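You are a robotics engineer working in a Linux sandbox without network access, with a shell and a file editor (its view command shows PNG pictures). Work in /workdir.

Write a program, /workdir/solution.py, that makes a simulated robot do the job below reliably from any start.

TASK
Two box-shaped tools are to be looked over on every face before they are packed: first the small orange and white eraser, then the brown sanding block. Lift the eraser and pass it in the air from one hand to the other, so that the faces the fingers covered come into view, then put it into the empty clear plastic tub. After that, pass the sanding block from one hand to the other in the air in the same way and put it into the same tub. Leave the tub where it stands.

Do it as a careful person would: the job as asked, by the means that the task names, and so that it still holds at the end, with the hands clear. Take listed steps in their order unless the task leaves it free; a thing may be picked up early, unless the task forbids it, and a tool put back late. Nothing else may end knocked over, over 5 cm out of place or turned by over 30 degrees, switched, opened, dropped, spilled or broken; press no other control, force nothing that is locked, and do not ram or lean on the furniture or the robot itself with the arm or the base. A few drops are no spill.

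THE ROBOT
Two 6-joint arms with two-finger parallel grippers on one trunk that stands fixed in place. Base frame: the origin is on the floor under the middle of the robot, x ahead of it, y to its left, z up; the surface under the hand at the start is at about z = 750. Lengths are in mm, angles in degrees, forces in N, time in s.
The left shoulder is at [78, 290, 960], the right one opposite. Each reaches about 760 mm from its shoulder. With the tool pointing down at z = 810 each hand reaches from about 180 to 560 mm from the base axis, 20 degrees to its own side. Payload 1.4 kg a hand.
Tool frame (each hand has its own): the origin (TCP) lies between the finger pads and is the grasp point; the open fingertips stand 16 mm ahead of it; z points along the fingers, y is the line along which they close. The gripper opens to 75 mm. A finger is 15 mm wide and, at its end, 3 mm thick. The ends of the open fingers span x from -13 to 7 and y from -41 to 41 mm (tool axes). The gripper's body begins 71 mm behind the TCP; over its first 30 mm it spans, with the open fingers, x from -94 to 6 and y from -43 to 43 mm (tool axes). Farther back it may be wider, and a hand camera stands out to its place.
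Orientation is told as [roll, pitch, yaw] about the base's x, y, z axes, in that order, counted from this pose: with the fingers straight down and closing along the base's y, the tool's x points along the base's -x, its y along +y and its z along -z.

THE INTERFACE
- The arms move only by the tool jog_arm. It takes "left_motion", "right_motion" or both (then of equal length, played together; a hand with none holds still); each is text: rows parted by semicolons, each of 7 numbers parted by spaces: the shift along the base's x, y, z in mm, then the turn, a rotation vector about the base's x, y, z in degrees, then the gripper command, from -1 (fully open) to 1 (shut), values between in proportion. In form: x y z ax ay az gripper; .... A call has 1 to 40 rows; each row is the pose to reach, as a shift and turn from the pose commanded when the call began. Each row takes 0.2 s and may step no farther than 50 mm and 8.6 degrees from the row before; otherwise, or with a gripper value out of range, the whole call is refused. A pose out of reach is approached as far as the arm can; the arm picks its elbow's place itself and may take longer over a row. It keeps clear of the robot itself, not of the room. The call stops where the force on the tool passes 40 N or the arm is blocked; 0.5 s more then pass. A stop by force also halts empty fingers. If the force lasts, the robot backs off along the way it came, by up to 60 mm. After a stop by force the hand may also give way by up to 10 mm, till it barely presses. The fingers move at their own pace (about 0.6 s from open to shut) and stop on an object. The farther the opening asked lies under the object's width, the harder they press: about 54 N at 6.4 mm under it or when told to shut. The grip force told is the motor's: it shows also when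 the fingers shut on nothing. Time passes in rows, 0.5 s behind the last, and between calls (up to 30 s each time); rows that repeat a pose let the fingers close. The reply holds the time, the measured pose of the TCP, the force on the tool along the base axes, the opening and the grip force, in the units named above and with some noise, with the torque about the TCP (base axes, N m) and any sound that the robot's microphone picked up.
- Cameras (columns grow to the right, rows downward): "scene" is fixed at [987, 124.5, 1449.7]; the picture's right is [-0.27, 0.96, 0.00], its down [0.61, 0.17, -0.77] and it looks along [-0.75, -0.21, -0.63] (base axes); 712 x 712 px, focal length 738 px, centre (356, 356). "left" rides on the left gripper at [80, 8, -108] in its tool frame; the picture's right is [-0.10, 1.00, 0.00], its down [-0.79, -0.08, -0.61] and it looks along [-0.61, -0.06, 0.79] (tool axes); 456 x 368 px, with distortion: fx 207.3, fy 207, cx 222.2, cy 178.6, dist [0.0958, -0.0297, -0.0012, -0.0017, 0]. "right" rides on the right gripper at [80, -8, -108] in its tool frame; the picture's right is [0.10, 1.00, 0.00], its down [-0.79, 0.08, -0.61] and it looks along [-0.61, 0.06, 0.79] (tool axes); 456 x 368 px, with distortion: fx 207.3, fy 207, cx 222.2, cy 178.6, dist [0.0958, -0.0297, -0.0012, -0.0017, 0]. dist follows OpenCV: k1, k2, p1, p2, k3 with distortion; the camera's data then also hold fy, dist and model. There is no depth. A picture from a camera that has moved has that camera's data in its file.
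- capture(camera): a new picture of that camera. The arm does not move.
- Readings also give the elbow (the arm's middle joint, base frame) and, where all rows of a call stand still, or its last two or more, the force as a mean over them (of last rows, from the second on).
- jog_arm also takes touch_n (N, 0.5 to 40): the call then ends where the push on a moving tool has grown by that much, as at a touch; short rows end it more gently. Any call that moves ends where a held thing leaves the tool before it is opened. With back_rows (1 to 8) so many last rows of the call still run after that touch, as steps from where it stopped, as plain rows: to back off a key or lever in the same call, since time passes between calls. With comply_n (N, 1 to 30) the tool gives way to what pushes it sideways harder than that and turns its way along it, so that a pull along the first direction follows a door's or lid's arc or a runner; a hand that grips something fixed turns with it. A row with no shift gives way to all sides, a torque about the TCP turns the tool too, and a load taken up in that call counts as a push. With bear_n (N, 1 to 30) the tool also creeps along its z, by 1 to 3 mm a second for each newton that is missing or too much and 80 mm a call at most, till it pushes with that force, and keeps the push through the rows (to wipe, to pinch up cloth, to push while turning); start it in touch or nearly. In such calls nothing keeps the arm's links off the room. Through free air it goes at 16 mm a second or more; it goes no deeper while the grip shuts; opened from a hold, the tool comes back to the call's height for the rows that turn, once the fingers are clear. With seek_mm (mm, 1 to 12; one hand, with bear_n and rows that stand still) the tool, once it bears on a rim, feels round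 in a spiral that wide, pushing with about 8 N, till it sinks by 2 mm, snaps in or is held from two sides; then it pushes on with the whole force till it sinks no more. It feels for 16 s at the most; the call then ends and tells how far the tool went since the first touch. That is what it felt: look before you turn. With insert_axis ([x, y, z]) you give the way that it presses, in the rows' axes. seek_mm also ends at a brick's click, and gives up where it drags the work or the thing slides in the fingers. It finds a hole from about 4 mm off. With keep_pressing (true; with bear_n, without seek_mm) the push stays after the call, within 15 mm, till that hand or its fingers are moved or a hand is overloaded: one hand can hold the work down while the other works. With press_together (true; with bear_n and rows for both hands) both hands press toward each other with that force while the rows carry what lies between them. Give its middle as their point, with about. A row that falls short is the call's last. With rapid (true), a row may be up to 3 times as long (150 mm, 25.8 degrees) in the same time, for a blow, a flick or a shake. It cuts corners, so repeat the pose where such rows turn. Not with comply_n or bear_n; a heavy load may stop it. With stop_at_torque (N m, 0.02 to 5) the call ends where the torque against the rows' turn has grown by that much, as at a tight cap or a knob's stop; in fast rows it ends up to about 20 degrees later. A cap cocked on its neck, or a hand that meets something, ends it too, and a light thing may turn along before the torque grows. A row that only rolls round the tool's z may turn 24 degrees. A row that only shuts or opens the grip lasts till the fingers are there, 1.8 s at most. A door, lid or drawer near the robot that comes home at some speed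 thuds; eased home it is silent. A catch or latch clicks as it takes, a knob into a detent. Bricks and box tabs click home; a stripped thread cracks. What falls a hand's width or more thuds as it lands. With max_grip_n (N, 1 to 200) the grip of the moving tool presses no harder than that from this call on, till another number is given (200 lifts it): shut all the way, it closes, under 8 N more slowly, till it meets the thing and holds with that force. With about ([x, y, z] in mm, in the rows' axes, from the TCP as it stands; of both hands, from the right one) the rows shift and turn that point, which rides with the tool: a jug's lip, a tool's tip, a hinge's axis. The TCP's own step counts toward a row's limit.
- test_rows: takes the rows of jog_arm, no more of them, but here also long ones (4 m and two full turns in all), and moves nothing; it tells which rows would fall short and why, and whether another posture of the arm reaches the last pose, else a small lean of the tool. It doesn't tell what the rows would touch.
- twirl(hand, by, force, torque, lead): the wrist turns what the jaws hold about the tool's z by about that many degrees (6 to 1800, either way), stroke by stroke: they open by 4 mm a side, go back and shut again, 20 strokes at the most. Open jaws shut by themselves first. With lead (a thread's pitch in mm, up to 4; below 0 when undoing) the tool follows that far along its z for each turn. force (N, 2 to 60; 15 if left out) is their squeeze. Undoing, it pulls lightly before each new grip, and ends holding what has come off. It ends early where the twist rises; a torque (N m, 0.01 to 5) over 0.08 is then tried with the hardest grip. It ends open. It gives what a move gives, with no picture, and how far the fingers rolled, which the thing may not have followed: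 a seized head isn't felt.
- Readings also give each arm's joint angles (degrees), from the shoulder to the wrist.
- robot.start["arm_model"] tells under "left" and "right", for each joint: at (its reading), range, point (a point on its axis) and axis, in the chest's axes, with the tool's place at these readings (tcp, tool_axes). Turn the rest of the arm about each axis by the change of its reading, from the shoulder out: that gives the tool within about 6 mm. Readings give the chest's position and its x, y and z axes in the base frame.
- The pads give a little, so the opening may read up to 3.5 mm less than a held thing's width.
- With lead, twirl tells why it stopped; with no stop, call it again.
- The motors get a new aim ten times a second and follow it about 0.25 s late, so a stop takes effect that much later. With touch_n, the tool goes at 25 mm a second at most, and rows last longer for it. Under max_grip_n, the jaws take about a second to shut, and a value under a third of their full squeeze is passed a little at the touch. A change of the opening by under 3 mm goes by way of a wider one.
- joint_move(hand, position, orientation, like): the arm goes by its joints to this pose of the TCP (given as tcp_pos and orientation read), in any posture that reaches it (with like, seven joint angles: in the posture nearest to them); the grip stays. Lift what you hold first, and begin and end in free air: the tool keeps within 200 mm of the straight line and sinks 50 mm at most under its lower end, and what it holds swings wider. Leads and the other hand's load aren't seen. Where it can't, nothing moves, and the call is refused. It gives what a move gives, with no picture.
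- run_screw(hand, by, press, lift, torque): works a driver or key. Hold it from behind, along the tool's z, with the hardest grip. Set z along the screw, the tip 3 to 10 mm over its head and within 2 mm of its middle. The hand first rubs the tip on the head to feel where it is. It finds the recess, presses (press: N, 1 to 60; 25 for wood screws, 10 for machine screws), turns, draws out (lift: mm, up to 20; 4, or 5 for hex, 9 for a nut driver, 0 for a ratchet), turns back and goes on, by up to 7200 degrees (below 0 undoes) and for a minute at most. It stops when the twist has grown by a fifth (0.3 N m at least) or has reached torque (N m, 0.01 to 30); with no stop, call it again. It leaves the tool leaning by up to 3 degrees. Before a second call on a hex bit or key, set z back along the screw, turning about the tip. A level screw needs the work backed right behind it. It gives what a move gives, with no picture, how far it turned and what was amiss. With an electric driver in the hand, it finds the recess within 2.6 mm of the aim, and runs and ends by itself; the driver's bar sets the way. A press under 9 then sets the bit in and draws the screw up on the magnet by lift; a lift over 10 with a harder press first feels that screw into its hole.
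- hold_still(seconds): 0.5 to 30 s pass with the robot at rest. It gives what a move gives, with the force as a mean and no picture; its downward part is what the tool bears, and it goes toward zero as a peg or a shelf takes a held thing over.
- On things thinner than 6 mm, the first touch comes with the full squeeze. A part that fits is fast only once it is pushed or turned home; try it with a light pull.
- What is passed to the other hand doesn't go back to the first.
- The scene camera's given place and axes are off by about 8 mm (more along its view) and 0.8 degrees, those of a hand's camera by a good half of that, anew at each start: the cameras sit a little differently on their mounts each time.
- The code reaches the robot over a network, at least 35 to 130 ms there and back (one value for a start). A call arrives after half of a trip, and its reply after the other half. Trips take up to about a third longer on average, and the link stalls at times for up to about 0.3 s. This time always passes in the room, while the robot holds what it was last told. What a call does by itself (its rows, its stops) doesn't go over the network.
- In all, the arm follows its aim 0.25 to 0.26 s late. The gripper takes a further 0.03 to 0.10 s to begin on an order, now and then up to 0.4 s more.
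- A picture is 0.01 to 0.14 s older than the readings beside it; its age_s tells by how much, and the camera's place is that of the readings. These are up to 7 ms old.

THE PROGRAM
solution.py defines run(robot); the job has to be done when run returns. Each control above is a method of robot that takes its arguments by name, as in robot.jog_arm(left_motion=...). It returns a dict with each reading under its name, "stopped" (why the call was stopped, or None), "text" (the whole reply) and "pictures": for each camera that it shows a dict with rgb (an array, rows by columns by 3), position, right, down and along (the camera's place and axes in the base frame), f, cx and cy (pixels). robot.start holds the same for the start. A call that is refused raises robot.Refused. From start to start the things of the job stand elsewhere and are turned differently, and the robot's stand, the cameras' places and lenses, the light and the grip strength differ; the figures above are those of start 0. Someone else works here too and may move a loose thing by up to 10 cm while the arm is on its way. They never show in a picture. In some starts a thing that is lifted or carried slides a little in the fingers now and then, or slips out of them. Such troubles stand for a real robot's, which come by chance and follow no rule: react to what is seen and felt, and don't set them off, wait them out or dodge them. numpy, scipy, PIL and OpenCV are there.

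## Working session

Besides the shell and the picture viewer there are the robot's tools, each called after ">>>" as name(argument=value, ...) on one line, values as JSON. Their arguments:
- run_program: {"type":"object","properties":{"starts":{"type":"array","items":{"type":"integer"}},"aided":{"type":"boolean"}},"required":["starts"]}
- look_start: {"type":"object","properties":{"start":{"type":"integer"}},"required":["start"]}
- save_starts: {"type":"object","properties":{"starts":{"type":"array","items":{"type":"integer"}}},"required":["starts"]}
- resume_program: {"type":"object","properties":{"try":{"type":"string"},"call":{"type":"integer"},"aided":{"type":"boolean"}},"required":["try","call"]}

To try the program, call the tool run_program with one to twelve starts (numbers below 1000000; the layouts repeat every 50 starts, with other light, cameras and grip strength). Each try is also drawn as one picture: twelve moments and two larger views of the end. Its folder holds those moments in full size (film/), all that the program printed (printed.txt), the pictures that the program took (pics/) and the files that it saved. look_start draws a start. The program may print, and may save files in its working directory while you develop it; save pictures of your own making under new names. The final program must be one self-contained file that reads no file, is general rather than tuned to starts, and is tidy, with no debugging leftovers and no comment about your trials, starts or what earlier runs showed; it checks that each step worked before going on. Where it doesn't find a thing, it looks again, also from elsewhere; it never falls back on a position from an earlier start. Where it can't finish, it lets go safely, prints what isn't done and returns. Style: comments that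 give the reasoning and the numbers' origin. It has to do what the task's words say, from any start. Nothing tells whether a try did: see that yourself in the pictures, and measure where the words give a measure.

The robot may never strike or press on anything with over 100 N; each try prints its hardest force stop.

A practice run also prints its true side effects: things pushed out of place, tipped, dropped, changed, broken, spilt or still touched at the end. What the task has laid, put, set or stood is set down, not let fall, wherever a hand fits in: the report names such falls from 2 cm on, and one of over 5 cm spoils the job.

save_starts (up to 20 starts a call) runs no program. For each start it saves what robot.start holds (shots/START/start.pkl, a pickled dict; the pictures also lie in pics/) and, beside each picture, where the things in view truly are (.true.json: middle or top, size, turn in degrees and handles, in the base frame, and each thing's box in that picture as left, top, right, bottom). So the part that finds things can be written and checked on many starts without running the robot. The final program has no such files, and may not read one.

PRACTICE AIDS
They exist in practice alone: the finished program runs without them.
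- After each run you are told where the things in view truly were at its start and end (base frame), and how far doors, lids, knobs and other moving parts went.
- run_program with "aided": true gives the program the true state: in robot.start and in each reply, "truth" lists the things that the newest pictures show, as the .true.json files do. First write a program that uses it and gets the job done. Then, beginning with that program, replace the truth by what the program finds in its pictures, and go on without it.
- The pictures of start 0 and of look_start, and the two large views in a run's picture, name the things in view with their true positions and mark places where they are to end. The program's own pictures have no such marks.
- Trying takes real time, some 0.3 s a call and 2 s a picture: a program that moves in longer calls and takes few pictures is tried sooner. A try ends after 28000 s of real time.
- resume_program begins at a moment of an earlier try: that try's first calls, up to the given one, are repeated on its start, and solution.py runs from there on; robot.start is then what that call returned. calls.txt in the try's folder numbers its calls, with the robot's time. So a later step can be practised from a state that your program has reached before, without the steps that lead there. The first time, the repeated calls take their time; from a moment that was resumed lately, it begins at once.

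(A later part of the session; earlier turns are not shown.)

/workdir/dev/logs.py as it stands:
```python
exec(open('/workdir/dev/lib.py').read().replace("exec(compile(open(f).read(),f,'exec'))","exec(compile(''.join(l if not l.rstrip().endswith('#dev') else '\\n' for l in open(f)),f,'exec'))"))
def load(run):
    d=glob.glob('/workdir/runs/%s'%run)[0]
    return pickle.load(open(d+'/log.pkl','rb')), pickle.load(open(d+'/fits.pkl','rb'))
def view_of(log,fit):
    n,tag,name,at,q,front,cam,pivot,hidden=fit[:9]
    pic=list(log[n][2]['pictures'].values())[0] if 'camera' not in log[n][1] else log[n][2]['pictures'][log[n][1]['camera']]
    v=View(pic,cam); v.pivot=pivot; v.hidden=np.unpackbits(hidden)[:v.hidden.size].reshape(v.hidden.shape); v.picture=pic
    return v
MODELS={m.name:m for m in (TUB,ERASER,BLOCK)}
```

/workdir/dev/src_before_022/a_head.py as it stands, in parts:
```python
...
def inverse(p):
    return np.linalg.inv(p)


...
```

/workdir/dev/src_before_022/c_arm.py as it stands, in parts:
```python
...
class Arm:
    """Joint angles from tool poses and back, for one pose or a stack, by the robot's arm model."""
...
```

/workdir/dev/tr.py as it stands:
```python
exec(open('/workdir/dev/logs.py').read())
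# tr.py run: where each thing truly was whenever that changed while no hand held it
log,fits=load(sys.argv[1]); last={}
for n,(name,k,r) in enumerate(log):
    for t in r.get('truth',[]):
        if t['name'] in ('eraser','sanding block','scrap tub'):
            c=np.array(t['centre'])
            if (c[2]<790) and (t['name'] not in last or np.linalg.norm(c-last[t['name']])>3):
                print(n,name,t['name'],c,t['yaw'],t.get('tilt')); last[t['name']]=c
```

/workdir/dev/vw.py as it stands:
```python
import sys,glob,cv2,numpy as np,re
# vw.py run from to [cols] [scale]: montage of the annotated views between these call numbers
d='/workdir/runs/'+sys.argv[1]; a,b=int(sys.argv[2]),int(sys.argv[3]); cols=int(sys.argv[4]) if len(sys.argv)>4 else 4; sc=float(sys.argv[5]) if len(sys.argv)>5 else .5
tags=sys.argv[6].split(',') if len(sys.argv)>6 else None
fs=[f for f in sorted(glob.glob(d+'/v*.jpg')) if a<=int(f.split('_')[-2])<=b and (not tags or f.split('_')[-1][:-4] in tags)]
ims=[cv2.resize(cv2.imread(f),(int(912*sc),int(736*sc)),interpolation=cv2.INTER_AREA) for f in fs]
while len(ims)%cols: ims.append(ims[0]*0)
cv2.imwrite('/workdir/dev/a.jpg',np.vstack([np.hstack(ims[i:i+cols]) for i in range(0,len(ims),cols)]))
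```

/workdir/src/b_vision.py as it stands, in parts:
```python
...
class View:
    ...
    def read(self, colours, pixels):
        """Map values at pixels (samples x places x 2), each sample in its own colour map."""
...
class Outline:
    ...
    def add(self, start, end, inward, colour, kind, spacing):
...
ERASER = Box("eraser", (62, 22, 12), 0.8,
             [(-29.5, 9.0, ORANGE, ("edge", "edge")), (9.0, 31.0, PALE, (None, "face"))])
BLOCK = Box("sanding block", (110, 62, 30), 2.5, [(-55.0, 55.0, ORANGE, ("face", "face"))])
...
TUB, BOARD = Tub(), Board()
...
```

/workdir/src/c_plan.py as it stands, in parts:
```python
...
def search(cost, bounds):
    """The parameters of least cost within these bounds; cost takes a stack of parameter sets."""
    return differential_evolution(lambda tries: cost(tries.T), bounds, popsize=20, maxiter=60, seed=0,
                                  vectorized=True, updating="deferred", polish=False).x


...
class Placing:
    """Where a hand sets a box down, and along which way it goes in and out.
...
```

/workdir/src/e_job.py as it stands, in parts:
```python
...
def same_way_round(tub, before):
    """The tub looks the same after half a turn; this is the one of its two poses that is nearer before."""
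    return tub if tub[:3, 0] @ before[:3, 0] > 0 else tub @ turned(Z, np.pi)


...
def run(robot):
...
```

>>> run_program(starts=[135,136,137,138,139,100,101,102,103,104,105,106], aided=true)

```text
start 135: the program ran to its end; ended at 226 s after 131 calls; force stops 0; side effects: none; picture: runs/026_start135/film.png
truly, at the start (base frame, mm): eraser middle [510.0, -288.0, 756.0], turned 115.0 degrees; scrap tub middle [458.0, -66.0, 785.0], turned 5.0 degrees; sanding block middle [424.0, 110.0, 765.0], turned 26.0 degrees
truly, at the end (base frame, mm): eraser middle [437.0, -97.0, 765.0], turned 2.0 degrees; scrap tub middle [458.0, -66.0, 785.0], turned 5.0 degrees; sanding block middle [458.0, -54.0, 785.0], turned -176.0 degrees
truly, parts that move: wooden box lid turns from 0 (shut) to 100 (open) degrees: -0 at the start, -0 to -0 on the way, -0 at the end
The eraser has shifted in the left hand.
Done: the eraser was passed from hand to hand and is in the tub.
Done: the sanding block was passed from hand to hand and is in the tub.

start 136: the program ran to its end; ended at 279 s after 158 calls; force stops 0; side effects: none; picture: runs/026_start136/film.png
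truly, at the start (base frame, mm): eraser middle [530.0, -215.0, 756.0], turned -94.0 degrees; scrap tub middle [367.0, -61.0, 785.0], turned -6.0 degrees; sanding block middle [424.0, 270.0, 765.0], turned -51.0 degrees
truly, at the end (base frame, mm): eraser middle [342.0, -85.0, 765.0], turned 173.0 degrees; scrap tub middle [367.0, -61.0, 785.0], turned -6.0 degrees; sanding block middle [360.0, -49.0, 785.0], turned 169.0 degrees; pot of red poster paint middle [350.0, 660.0, 771.0], turned 90.0 degrees; wooden box lid middle [700.0, -576.0, 819.0], turned to -0.0 degrees (shut 0.0, open 100.0)
truly, parts that move: wooden box lid turns from 0 (shut) to 100 (open) degrees: -0 at the start, -0 to -0 on the way, -0 at the end
The sanding block is not where it was seen.
The sanding block is not where it was seen.
The sanding block is not where it was seen.
The sanding block is not where it was seen.
The sanding block has shifted in the left hand.
The sanding block has shifted in the right hand.
Done: the eraser was passed from hand to hand and is in the tub.
Done: the sanding block was passed from hand to hand and is in the tub.

start 137: the program ran to its end; ended at 295 s after 169 calls; force stops 0; side effects: none; picture: runs/026_start137/film.png
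truly, at the start (base frame, mm): eraser middle [638.0, -321.0, 756.0], turned -134.0 degrees; scrap tub middle [476.0, -42.0, 785.0], turned -118.0 degrees; sanding block middle [479.0, 166.0, 765.0], turned -178.0 degrees
truly, at the end (base frame, mm): eraser middle [484.0, -82.0, 765.0], turned 69.0 degrees; scrap tub middle [476.0, -42.0, 785.0], turned -118.0 degrees; sanding block middle [468.0, -28.0, 785.0], turned 52.0 degrees; pot of red poster paint middle [450.0, 660.0, 771.0], turned 90.0 degrees; pot of green poster paint middle [450.0, 750.0, 771.0], turned 90.0 degrees; flat paint brush middle [525.0, 740.0, 755.0], turned 92.0 degrees; unpainted foam flower head middle [619.0, 661.0, 759.0], turned 104.0 degrees
truly, parts that move: wooden box lid turns from 0 (shut) to 100 (open) degrees: -0 at the start, -0 to -0 on the way, -0 at the end
The tub is not where it was seen.
Done: the eraser was passed from hand to hand and is in the tub.
Done: the sanding block was passed from hand to hand and is in the tub.

start 138: the program ran to its end; ended at 208 s after 117 calls; force stops 0; side effects: none; picture: runs/026_start138/film.png
truly, at the start (base frame, mm): eraser middle [505.0, -166.0, 756.0], turned -107.0 degrees; scrap tub middle [421.0, -8.0, 785.0], turned 27.0 degrees; sanding block middle [467.0, 229.0, 765.0], turned -56.0 degrees
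truly, at the end (base frame, mm): eraser middle [417.0, -40.0, 765.0], turned 26.0 degrees; scrap tub middle [421.0, -8.0, 785.0], turned 27.0 degrees; sanding block middle [422.0, 9.0, 785.0], turned -154.0 degrees
truly, parts that move: wooden box lid turns from 0 (shut) to 100 (open) degrees: -0 at the start, -0 to -0 on the way, -0 at the end
Done: the eraser was passed from hand to hand and is in the tub.
Done: the sanding block was passed from hand to hand and is in the tub.

start 139: the program ran to its end; ended at 264 s after 126 calls; force stops 0; side effects: none; picture: runs/026_start139/film.png
truly, at the start (base frame, mm): eraser middle [420.0, -234.0, 756.0], turned 50.0 degrees; scrap tub middle [424.0, 33.0, 785.0], turned 69.0 degrees; sanding block middle [441.0, 244.0, 765.0], turned 93.0 degrees
truly, at the end (base frame, mm): eraser middle [461.0, 61.0, 765.0], turned 65.0 degrees; scrap tub middle [424.0, 33.0, 785.0], turned 69.0 degrees; sanding block middle [409.0, 40.0, 785.0], turned -112.0 degrees
truly, parts that move: wooden box lid turns from 0 (shut) to 100 (open) degrees: -0 at the start, -0 to -0 on the way, -0 at the end
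The eraser has shifted in the left hand.
Done: the eraser was passed from hand to hand and is in the tub.
Done: the sanding block was passed from hand to hand and is in the tub.

start 100: the program ran to its end; ended at 228 s after 127 calls; force stops 0; side effects: none; picture: runs/026_start100/film.png
truly, at the start (base frame, mm): eraser middle [514.0, -190.0, 756.0], turned -60.0 degrees; scrap tub middle [394.0, 1.0, 785.0], turned -64.0 degrees; sanding block middle [443.0, 223.0, 765.0], turned -13.0 degrees; foam offcut middle [678.0, 183.0, 789.0], turned 3.0 degrees
truly, at the end (base frame, mm): eraser middle [356.0, 16.0, 765.0], turned -64.0 degrees; scrap tub middle [394.0, 1.0, 785.0], turned -64.0 degrees; sanding block middle [410.0, 9.0, 785.0], turned -62.0 degrees; wooden box lid middle [700.0, -476.0, 819.0], turned to -0.0 degrees (shut 0.0, open 100.0); pencil middle [500.0, -790.0, 754.0], turned 96.0 degrees; wooden box middle [700.0, -476.0, 781.0], turned 85.0 degrees
truly, parts that move: wooden box lid turns from 0 (shut) to 100 (open) degrees: -0 at the start, -0 to -0 on the way, -0 at the end
The eraser has shifted in the left hand.
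Done: the eraser was passed from hand to hand and is in the tub.
Done: the sanding block was passed from hand to hand and is in the tub.

start 101: the program ran to its end; ended at 204 s after 119 calls; force stops 0; side effects: none; picture: runs/026_start101/film.png
truly, at the start (base frame, mm): eraser middle [403.0, -166.0, 756.0], turned 142.0 degrees; scrap tub middle [426.0, 9.0, 785.0], turned 178.0 degrees; sanding block middle [411.0, 276.0, 765.0], turned -1.0 degrees; foam offcut middle [679.0, 251.0, 819.0], turned 96.0 degrees; foam offcut middle [678.0, 133.0, 789.0], turned 2.0 degrees
truly, at the end (base frame, mm): eraser middle [427.0, -16.0, 765.0], turned -1.0 degrees; scrap tub middle [426.0, 9.0, 785.0], turned 178.0 degrees; sanding block middle [427.0, 26.0, 785.0], turned 177.0 degrees; pot of red poster paint middle [350.0, 710.0, 771.0], turned 90.0 degrees; pot of green poster paint middle [350.0, 800.0, 771.0], turned 90.0 degrees; flat paint brush middle [425.0, 790.0, 755.0], turned 92.0 degrees; wooden box lid middle [700.0, -526.0, 819.0], turned to -0.0 degrees (shut 0.0, open 100.0)
truly, parts that move: wooden box lid turns from 0 (shut) to 100 (open) degrees: -0 at the start, -0 to -0 on the way, -0 at the end
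Done: the eraser was passed from hand to hand and is in the tub.
Done: the sanding block was passed from hand to hand and is in the tub.

start 102: the program ran to its end; ended at 233 s after 125 calls; force stops 0; side effects: none; picture: runs/026_start102/film.png
truly, at the start (base frame, mm): eraser middle [445.0, -271.0, 756.0], turned 143.0 degrees; scrap tub middle [475.0, -34.0, 785.0], turned 75.0 degrees; sanding block middle [547.0, 263.0, 765.0], turned -150.0 degrees
truly, at the end (base frame, mm): eraser middle [492.0, -64.0, 765.0], turned 72.0 degrees; scrap tub middle [475.0, -34.0, 785.0], turned 75.0 degrees; sanding block middle [460.0, -36.0, 785.0], turned 66.0 degrees
truly, parts that move: wooden box lid turns from 0 (shut) to 100 (open) degrees: -0 at the start, -0 to -0 on the way, -0 at the end
Done: the eraser was passed from hand to hand and is in the tub.
Done: the sanding block was passed from hand to hand and is in the tub.

start 103: the program ran to its end; ended at 241 s after 132 calls; force stops 0; side effects: none; picture: runs/026_start103/film.png
truly, at the start (base frame, mm): eraser middle [583.0, -227.0, 756.0], turned 159.0 degrees; scrap tub middle [462.0, -34.0, 785.0], turned -142.0 degrees; sanding block middle [491.0, 292.0, 765.0], turned 85.0 degrees
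truly, at the end (base frame, mm): eraser middle [454.0, -77.0, 765.0], turned 40.0 degrees; scrap tub middle [462.0, -34.0, 785.0], turned -142.0 degrees; sanding block middle [453.0, -28.0, 785.0], turned 29.0 degrees
truly, parts that move: wooden box lid turns from 0 (shut) to 100 (open) degrees: -0 at the start, -0 to -0 on the way, -0 at the end
The eraser could not be passed as it was held.
The sanding block has shifted in the right hand.
Done: the eraser was passed from hand to hand and is in the tub.
Done: the sanding block was passed from hand to hand and is in the tub.

start 104: the program ran to its end; ended at 263 s after 140 calls; force stops 0; side effects: none; picture: runs/026_start104/film.png
truly, at the start (base frame, mm): eraser middle [466.0, -195.0, 756.0], turned -94.0 degrees; scrap tub middle [566.0, -18.0, 785.0], turned 2.0 degrees; sanding block middle [457.0, 200.0, 765.0], turned 117.0 degrees
truly, at the end (base frame, mm): eraser middle [530.0, -49.0, 765.0], turned -179.0 degrees; scrap tub middle [565.0, -18.0, 785.0], turned 2.0 degrees; sanding block middle [550.0, -10.0, 785.0], turned -18.0 degrees
truly, parts that move: wooden box lid turns from 0 (shut) to 100 (open) degrees: -0 at the start, -0 to -0 on the way, -0 at the end
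The eraser is not where the right hand last saw it.
The sanding block has shifted in the right hand.
The sanding block has shifted in the right hand.
Done: the eraser was passed from hand to hand and is in the tub.
Done: the sanding block was passed from hand to hand and is in the tub.

start 105: the program ran to its end; ended at 211 s after 118 calls; force stops 0; side effects: none; picture: runs/026_start105/film.png
truly, at the start (base frame, mm): eraser middle [460.0, -291.0, 756.0], turned 122.0 degrees; scrap tub middle [490.0, -33.0, 785.0], turned 12.0 degrees; sanding block middle [507.0, 150.0, 765.0], turned 78.0 degrees
truly, at the end (base frame, mm): eraser middle [468.0, -67.0, 765.0], turned 14.0 degrees; scrap tub middle [490.0, -33.0, 785.0], turned 12.0 degrees; sanding block middle [492.0, -21.0, 785.0], turned -175.0 degrees
truly, parts that move: wooden box lid turns from 0 (shut) to 100 (open) degrees: -0 at the start, -0 to -0 on the way, -0 at the end
Done: the eraser was passed from hand to hand and is in the tub.
Done: the sanding block was passed from hand to hand and is in the tub.

start 106: the program ran to its end; ended at 264 s after 152 calls; force stops 0; side effects: none; picture: runs/026_start106/film.png
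truly, at the start (base frame, mm): eraser middle [547.0, -214.0, 756.0], turned 44.0 degrees; scrap tub middle [449.0, -70.0, 785.0], turned 96.0 degrees; sanding block middle [377.0, 220.0, 765.0], turned -14.0 degrees; foam offcut middle [678.0, 133.0, 789.0], turned 3.0 degrees; foam offcut middle [679.0, 251.0, 819.0], turned 96.0 degrees; foam offcut middle [722.0, 129.0, 823.0], turned 94.0 degrees; foam offcut middle [704.0, 229.0, 810.0], turned 144.0 degrees
truly, at the end (base frame, mm): eraser middle [471.0, -27.0, 765.0], turned 93.0 degrees; scrap tub middle [449.0, -70.0, 785.0], turned 96.0 degrees; sanding block middle [439.0, -71.0, 785.0], turned 108.0 degrees; pot of red poster paint middle [350.0, 710.0, 771.0], turned 90.0 degrees; unpainted foam flower head middle [519.0, 711.0, 759.0], turned 104.0 degrees; pot of green poster paint middle [350.0, 800.0, 771.0], turned 90.0 degrees; wooden box lid middle [700.0, -526.0, 819.0], turned to -0.0 degrees (shut 0.0, open 100.0); flat paint brush middle [425.0, 790.0, 755.0], turned 92.0 degrees
truly, parts that move: wooden box lid turns from 0 (shut) to 100 (open) degrees: -0 at the start, -0 to -0 on the way, -0 at the end
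The eraser could not be passed as it was held.
The sanding block has shifted in the right hand.
Done: the eraser was passed from hand to hand and is in the tub.
Done: the sanding block was passed from hand to hand and is in the tub.
```

```bash
cd /workdir; F='    go\|  steer\|travel off\|board\|neartub\|watch'; grep -v "$F" runs/026_start136/notes.txt | cut -c1-140 | awk -F'[][]' '$2>=55' | head -32; python dev/tr.py 026_start136 | head -8; grep -v "$F" runs/026_start137/notes.txt | cut -c1-140 | grep -B4 -A6 TROUBLE;  for s in 103 106; do grep -v "$F" runs/026_start$s/notes.txt | cut -c1-150 | grep -B6 "could not"; done; python dev/vw.py 026_start136 55 110 3 .55 hover
```

```text
[66] after 0.99 0.92 [ 9.7 31.5 -4.9] [32.1 26.6 17.9] 1
[68] survey tub 0.92 (array([330.1, -36.6, 750. ]), 2)
[68] survey sanding block 1.00 (array([386.6, 311.3, 765. ]), 2)
[68] grasps [('left', np.float64(0.0), 30, 56), ('right', np.float64(3820.6), -47, 11)]
[71] hover 0.48 [16.9 -2.5 28.4] [-56.   62.2   4.6]
[71] TROUBLE the sanding block is not where it was seen
[74] survey tub 0.92 (array([330.1, -36.6, 750. ]), 2)
[74] survey sanding block 1.00 (array([386.6, 311.3, 765. ]), 2)
[74] grasps [('left', np.float64(0.0), 30, 56), ('right', np.float64(3821.3), -47, 11)]
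[76] hover 0.35 [-11.    6.   -1.5] [0.1 0.  4.9]
[76] TROUBLE the sanding block is not where it was seen
[79] survey tub 0.91 (array([330.1, -36.6, 750. ]), 2)
[79] survey sanding block 1.00 (array([386.6, 311.3, 765. ]), 2)
[79] grasps [('left', np.float64(0.0), 30, 56), ('right', np.float64(3797.5), -46, 11)]
[81] hover 0.35 [-6.6  1.8 -0.3] [1.2 1.  5.5]
[81] TROUBLE the sanding block is not where it was seen
[84] survey tub 0.92 (array([330.2, -36.6, 750. ]), 2)
[84] survey sanding block 1.00 (array([386.7, 311.3, 765. ]), 2)
[84] grasps [('left', np.float64(0.0), 30, 56), ('right', np.float64(3819.8), -47, 12)]
[86] hover 0.36 [-4.2 -1.  -1.5] [-0.1 -0.2  5. ]
[86] TROUBLE the sanding block is not where it was seen
[89] survey tub 0.93 (array([330.1, -36.6, 750. ]), 2)
[89] survey sanding block 0.63 (array([ 635.9, -421.5,  805. ]), 0)
[91] survey sanding block 0.82 (array([423.4, 275. , 765. ]), 2)
[91] grasps [('left', np.float64(0.2), 28, 39), ('right', np.float64(4368.8), -51, 34)]
[93] hover 0.94 [-6.1 -5.8 -1.6] [-0.3  0.6  0.1]
[93] grasp left 0.19 28.25 55.83 [-2.7 -0.3] [1. 0.]
[98] closed left 61.30 [24.2  0.   4.3]
[99] lift [0. 0. 0.] 62.98 62.98
[101] passing 44.74 16.73 23.04 [ 9.9 -1.6 33.   0.  -0.2 -0.3] pitch -3.32 [18.8 -0.   8.3]
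[103] load left 0.96 [30.  -0.   5.8] [-0.   1.9  0. ] op 61.10
[103] TROUBLE the sanding block has shifted in the left hand
0 start eraser [ 530. -215.  756.] -94.0 0
0 start scrap tub [367. -61. 785.] -6.0 0
0 start sanding block [424. 270. 765.] -51.0 0
58 jog_arm eraser [345. -80. 784.] 174.0 97
60 jog_arm eraser [340. -82. 781.] 174.0 97
62 jog_arm eraser [345. -90. 767.] 173.0 99
65 jog_arm eraser [342. -85. 765.] 173.0 90
153 jog_arm sanding block [361. -49. 788.] 170.0 94
[106] pass 75.00 0.91 [-12.2   0.   13.6] [ 4.5 -0.9 -1.7]
[120] closed right 29.20 [34.8  0.  -2.2]
[125] load right 0.84 [35.4  0.  -3.3] [-0.  22.6  0. ] op 29.10
[125] placing 154.99 10.52 11.00 [15.9 27.1] [-174.8  -10.2  -26.   -26. ] 0.57 floor 24.65
[129] TROUBLE the tub is not where it was seen
[132] survey tub 0.51 (array([619.3, 101.7, 750. ]), 2)
[134] survey tub 0.78 (array([740.3, -72.1, 750. ]), 2)
[136] survey tub 0.57 (array([539.1, 265.8, 750. ]), 2)
[138] survey tub 0.67 (array([686.9, 104.1, 750. ]), 2)
[140] survey tub 0.93 (array([461.7, -36.2, 750. ]), 2)
[142] placing 5.59 30.58 15.49 [1.  9.4] [-11.9 -17.5   1.5  -3.9] 0.73 floor 4.00
[6] hover 1.00 [  1.4 -24.8 -15.5] [-0.3  5.1  1.1]
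[6] grasp right 47.67 23.12 18.53 [-19.8  -0.5] [ 0.9 30.6]
[20] closed right 21.00 [-7.6 -0.  15.6]
[21] lift [0. 0. 0.] 24.04 24.04
[23] passing 115.59 7.99 -9.93 [ 3.  26.4 41.5  0.1 -0.2  0.2] pitch -4.05 [21.3  0.   8. ]
[23] aside 0.00 46.98 59.73 [-2.3  0. ] [-24.7  -8.1   0.    0. ]
[27] TROUBLE the eraser could not be passed as it was held
[6] hover 1.00 [-10.7   0.2   1.4] [-2.7  1.   2.2]
[6] grasp right 48.61 42.62 11.95 [-22.7   1.4] [ 1. 31.]
[13] closed right 21.10 [-8.1 -0.  15.6]
[14] lift [0. 0. 0.] 14.43 14.43
[16] passing 122.82 8.55 -11.57 [20.4 56.9 46.2  0.2 -0.3  0.3] pitch -17.31 [21.3  0.   8. ]
[16] aside 0.49 56.89 51.48 [ -7.9 -34.7] [ 6.6 20.   0.1  0. ]
[20] TROUBLE the eraser could not be passed as it was held
```

View /workdir/dev/a.jpg

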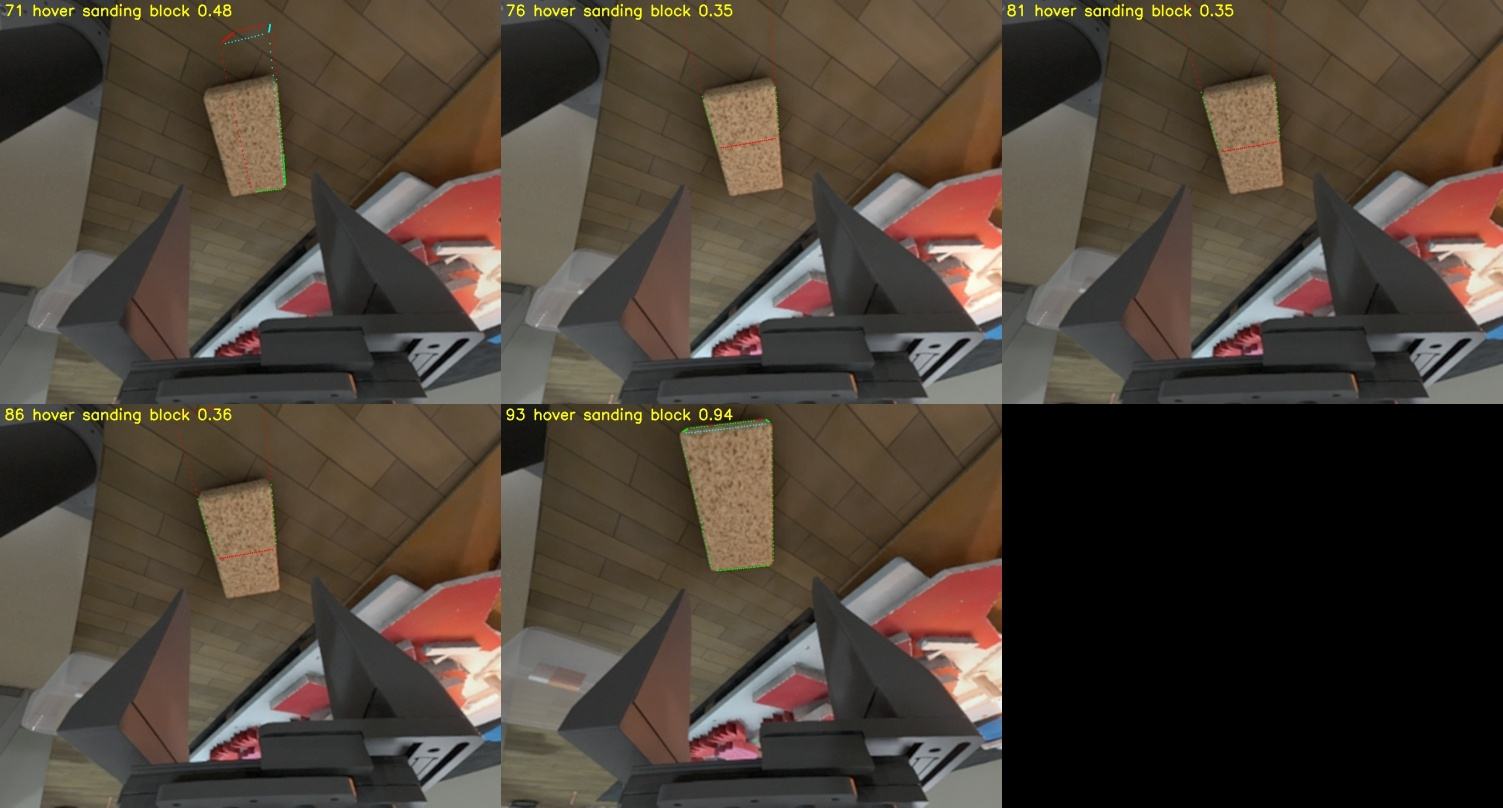

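```bash
cd /workdir; cat > dev/t_scene.py <<'EOF'
import glob,re,pickle,numpy as np,json,os
seen={}
for d in sorted(glob.glob('/workdir/runs/0[12]*')):
    s=d.split('start')[1]
    if s in seen or not os.path.exists(d+'/notes.txt') or int(d.split('/')[-1][:3])<14: continue
    t=open(d+'/notes.txt').read()
    m={k:re.search(r'\[\d\] survey %s ([\d.]+) \(array\(\[([^\]]*)\]'%k,t) for k in('tub','sanding block','eraser')}
    try:
        u=pickle.load(open(d+'/log.pkl','rb'))[0][2]['truth']
    except Exception as e: continue
    T={x['name']:x['centre'] for x in u}; T['tub']=T.get('scrap tub')
    seen[s]=[np.linalg.norm(np.array(m[k][2].split(','),float)[:2]-T[k][:2]) if m[k] and float(m[k][1])>.8 and T.get(k) else np.nan for k in m]
a=np.array(list(seen.values())); w=np.nanmax(a,1); print(len(a),np.nanpercentile(w,[50,75,90,95,100]).round())
print([(s,np.round(v).tolist()) for s,v in sorted(seen.items(),key=lambda i:-np.nanmax(i[1]))[:8]])
EOF
python dev/t_scene.py; python dev/pick.py 3 .55 026_start137:121,125,127,129:same 026_start137:125:load 026_start137:129:tub 026_start137:132,134:survey 2>&1 | tail -2; cat dev/pick.py; grep -v '    go\|travel off\|board\|neartub' runs/026_start137/notes.txt | cut -c1-140 | awk -F'[][]' '$2>=104 && $2<=150'
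```

```text
94 [16. 22. 27. 30. 56.]
[('136', [44.0, 56.0, 33.0]), ('104', [28.0, 36.0, 28.0]), ('32', [31.0, 28.0, 34.0]), ('69', [nan, 32.0, 20.0]), ('100', [29.0, 31.0, 25.0]), ('137', [nan, 30.0, nan]), ('113', [25.0, 24.0, 29.0]), ('53', [20.0, 29.0, 14.0])]
import sys,glob,cv2,numpy as np
# pick.py cols scale run:call:tag ...
cols,sc=int(sys.argv[1]),float(sys.argv[2]); ims=[]
for a in sys.argv[3:]:
    run,calls,tag=a.split(':')
    for c in calls.split(','):
        for f in sorted(glob.glob('/workdir/runs/%s/v*_%03d_%s.jpg'%(run,int(c),tag))):
            im=cv2.resize(cv2.imread(f),(int(912*sc),int(736*sc)),interpolation=cv2.INTER_AREA)
            cv2.putText(im,run,(8,im.shape[0]-8),0,0.6,(0,255,255),1); ims.append(im)
while len(ims)%cols: ims.append(ims[0]*0)
cv2.imwrite('/workdir/dev/a.jpg',np.vstack([np.hstack(ims[i:i+cols]) for i in range(0,len(ims),cols)]))
[104] pass 120.00 1.00 [  1.1 -12.5  11.1] [  6.9  -5.3 -12. ]
[106] pass 75.00 0.91 [-12.2   0.   13.6] [ 4.5 -0.9 -1.7]
[109] watch sanding block 0.99 [ 3.1  0.4 -6.7] [-1.6  2.5  0.9]
[109]   steer [ 3.5  1.8 -4.2] [-1.5  2.6  0.7]
[111] watch sanding block 1.00 [ 2.5  3.6 -3.2] [-2.5  0.8 -1.9]
[111]   steer [ 0.3  5.  -1.7] [-2.8  1.1 -1.5]
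[113] watch sanding block 1.00 [ 0.3  0.7 -0.4] [-0.5  0.1 -0.3]
[113]   steer [ 0.7  0.8 -1.4] [-0.3  0.3 -0.5]
[117] watch sanding block 0.80 [-1.7 -1.2 -2. ] [ 0.2  0.3 -0.4]
[117]   steer [-2.4 -1.6 -1.4] [ 0.3  0.7 -0.8]
[120] closed right 29.20 [34.8  0.  -2.2]
[125] load right 0.84 [35.4  0.  -3.3] [-0.  22.6  0. ] op 29.10
[125] placing 154.99 10.52 11.00 [15.9 27.1] [-174.8  -10.2  -26.   -26. ] 0.57 floor 24.65
[129] TROUBLE the tub is not where it was seen
[132] survey tub 0.51 (array([619.3, 101.7, 750. ]), 2)
[134] survey tub 0.78 (array([740.3, -72.1, 750. ]), 2)
[136] survey tub 0.57 (array([539.1, 265.8, 750. ]), 2)
[138] survey tub 0.67 (array([686.9, 104.1, 750. ]), 2)
[140] survey tub 0.93 (array([461.7, -36.2, 750. ]), 2)
[142] placing 5.59 30.58 15.49 [1.  9.4] [-11.9 -17.5   1.5  -3.9] 0.73 floor 4.00
[146] tub 0.89 [-3.5 -5.3  0.8] [ 3.5  2.4 -6.3] shown 0.86
[146] placing 5.49 28.69 16.57 [8.6 9.3] [-10.3  -9.7  -1.2  -4.4] 0.29 floor 4.00
```

View /workdir/dev/a.jpg

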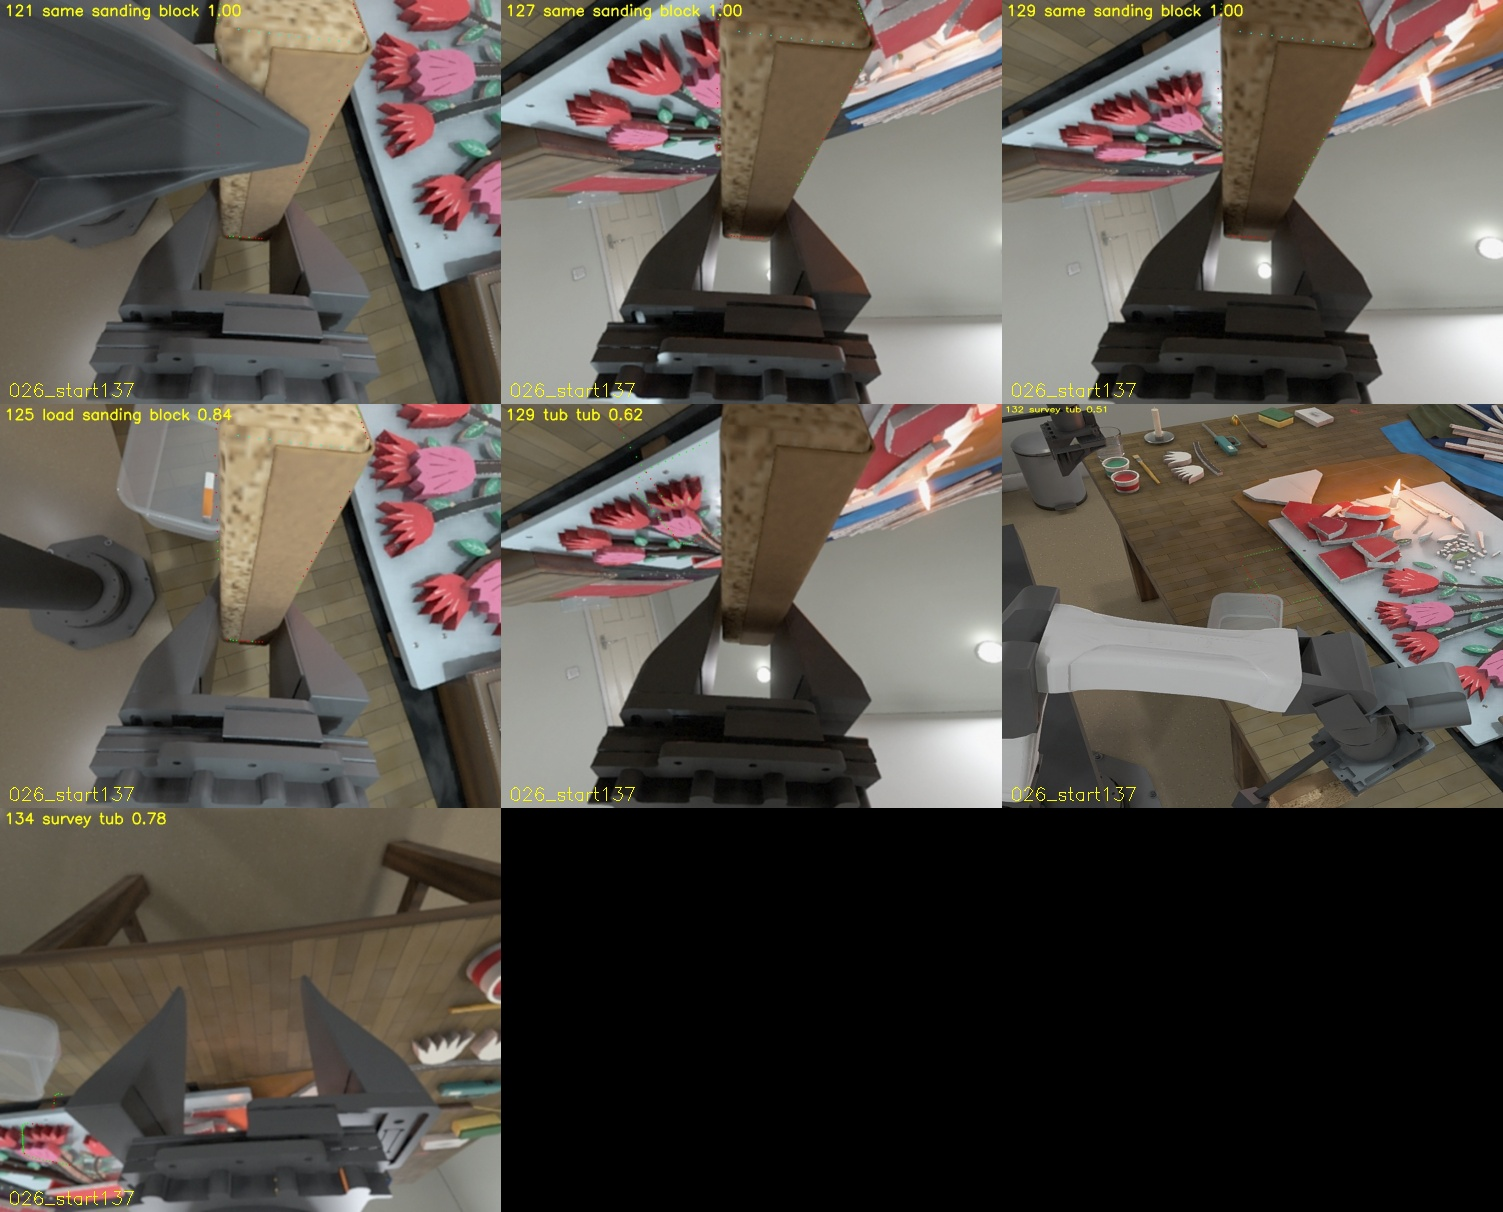

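```bash
cd /workdir; cat > dev/t_de.py <<'EOF'
exec(open('/workdir/dev/logs.py').read())
import re
from multiprocessing import Pool
cv2.setNumThreads(1)
runs=sorted(glob.glob('/workdir/runs/02[456]*'))
def one(run):
    global search
    log,fits=load(run.split('/')[-1]); st=log[0][2]; out=[]
    tubs=[f for f in fits if f[1]=='tub' and f[4]>.7]
    done=set()
    for f in tubs:
        n=f[0]; side=log[n][1]['camera']; l=[g for g in fits if g[0]<=n and g[1] in('same','load') and log[g[0]][1].get('camera')==side][-1]
        box=MODELS[l[2]]
        if box.name in done: continue
        done.add(box.name)
        held=inverse(l[9][0])@l[3]; tub=f[3]; things={TUB:tub}
        if box is BLOCK:
            a=[g for g in fits if g[1]=='after' and g[0]<n][0]; t0=[g for g in fits if g[1]=='watch' and g[0]<a[0]][-1][3]
            e=a[3].copy(); things[ERASER]=tub@inverse(same_way_round(t0,tub))@e
        res=[]
        for kw in ([dict(seed=s) for s in range(4)]+[dict(seed=s,strategy='rand1bin',maxiter=100) for s in range(2)]+[dict(seed=s,strategy='randtobest1bin',maxiter=80) for s in range(2)]):
            search=lambda cost,bounds: differential_evolution(lambda t:cost(t.T),bounds,**{**dict(popsize=20,maxiter=60,vectorized=True,updating='deferred',polish=False),**kw}).x
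            t=time.process_time(); res.append(Placing(Arm(st,side),box,tub,things,held).cost); t=time.process_time()-t
        out.append((run[-8:],box.name[:4],np.array(res),t))
    return out
with Pool(2) as p: out=sum(p.map(one,runs,1),[])
E=np.array([o[2]-o[2].min() for o in out]); print(len(E),'worse by >10:',(E>10).sum(0),'>40',(E>40).sum(0),'median',np.median(E,0),'t',np.mean([o[3] for o in out]))
for o in out:
    if np.ptp(o[2][:4])>10: print(o[0],o[1],o[2].round())
EOF
time OMP_NUM_THREADS=1 timeout 560 python dev/t_de.py
```

```text
72 worse by >10: [2 0 2 3 1 1 1 0] >40 [0 0 0 0 0 0 0 0] median [0.  0.  0.  0.  0.2 0.2 0.  0. ] t 1.7147684005416697
start121 sand [36. 25. 25. 36. 26. 27. 25. 25.]
start132 sand [33. 20. 33. 33. 21. 21. 33. 20.]
start102 eras [20. 20. 31. 31. 26. 26. 20. 19.]
real	9m12.807s
user	15m56.141s
sys	2m3.565s
```

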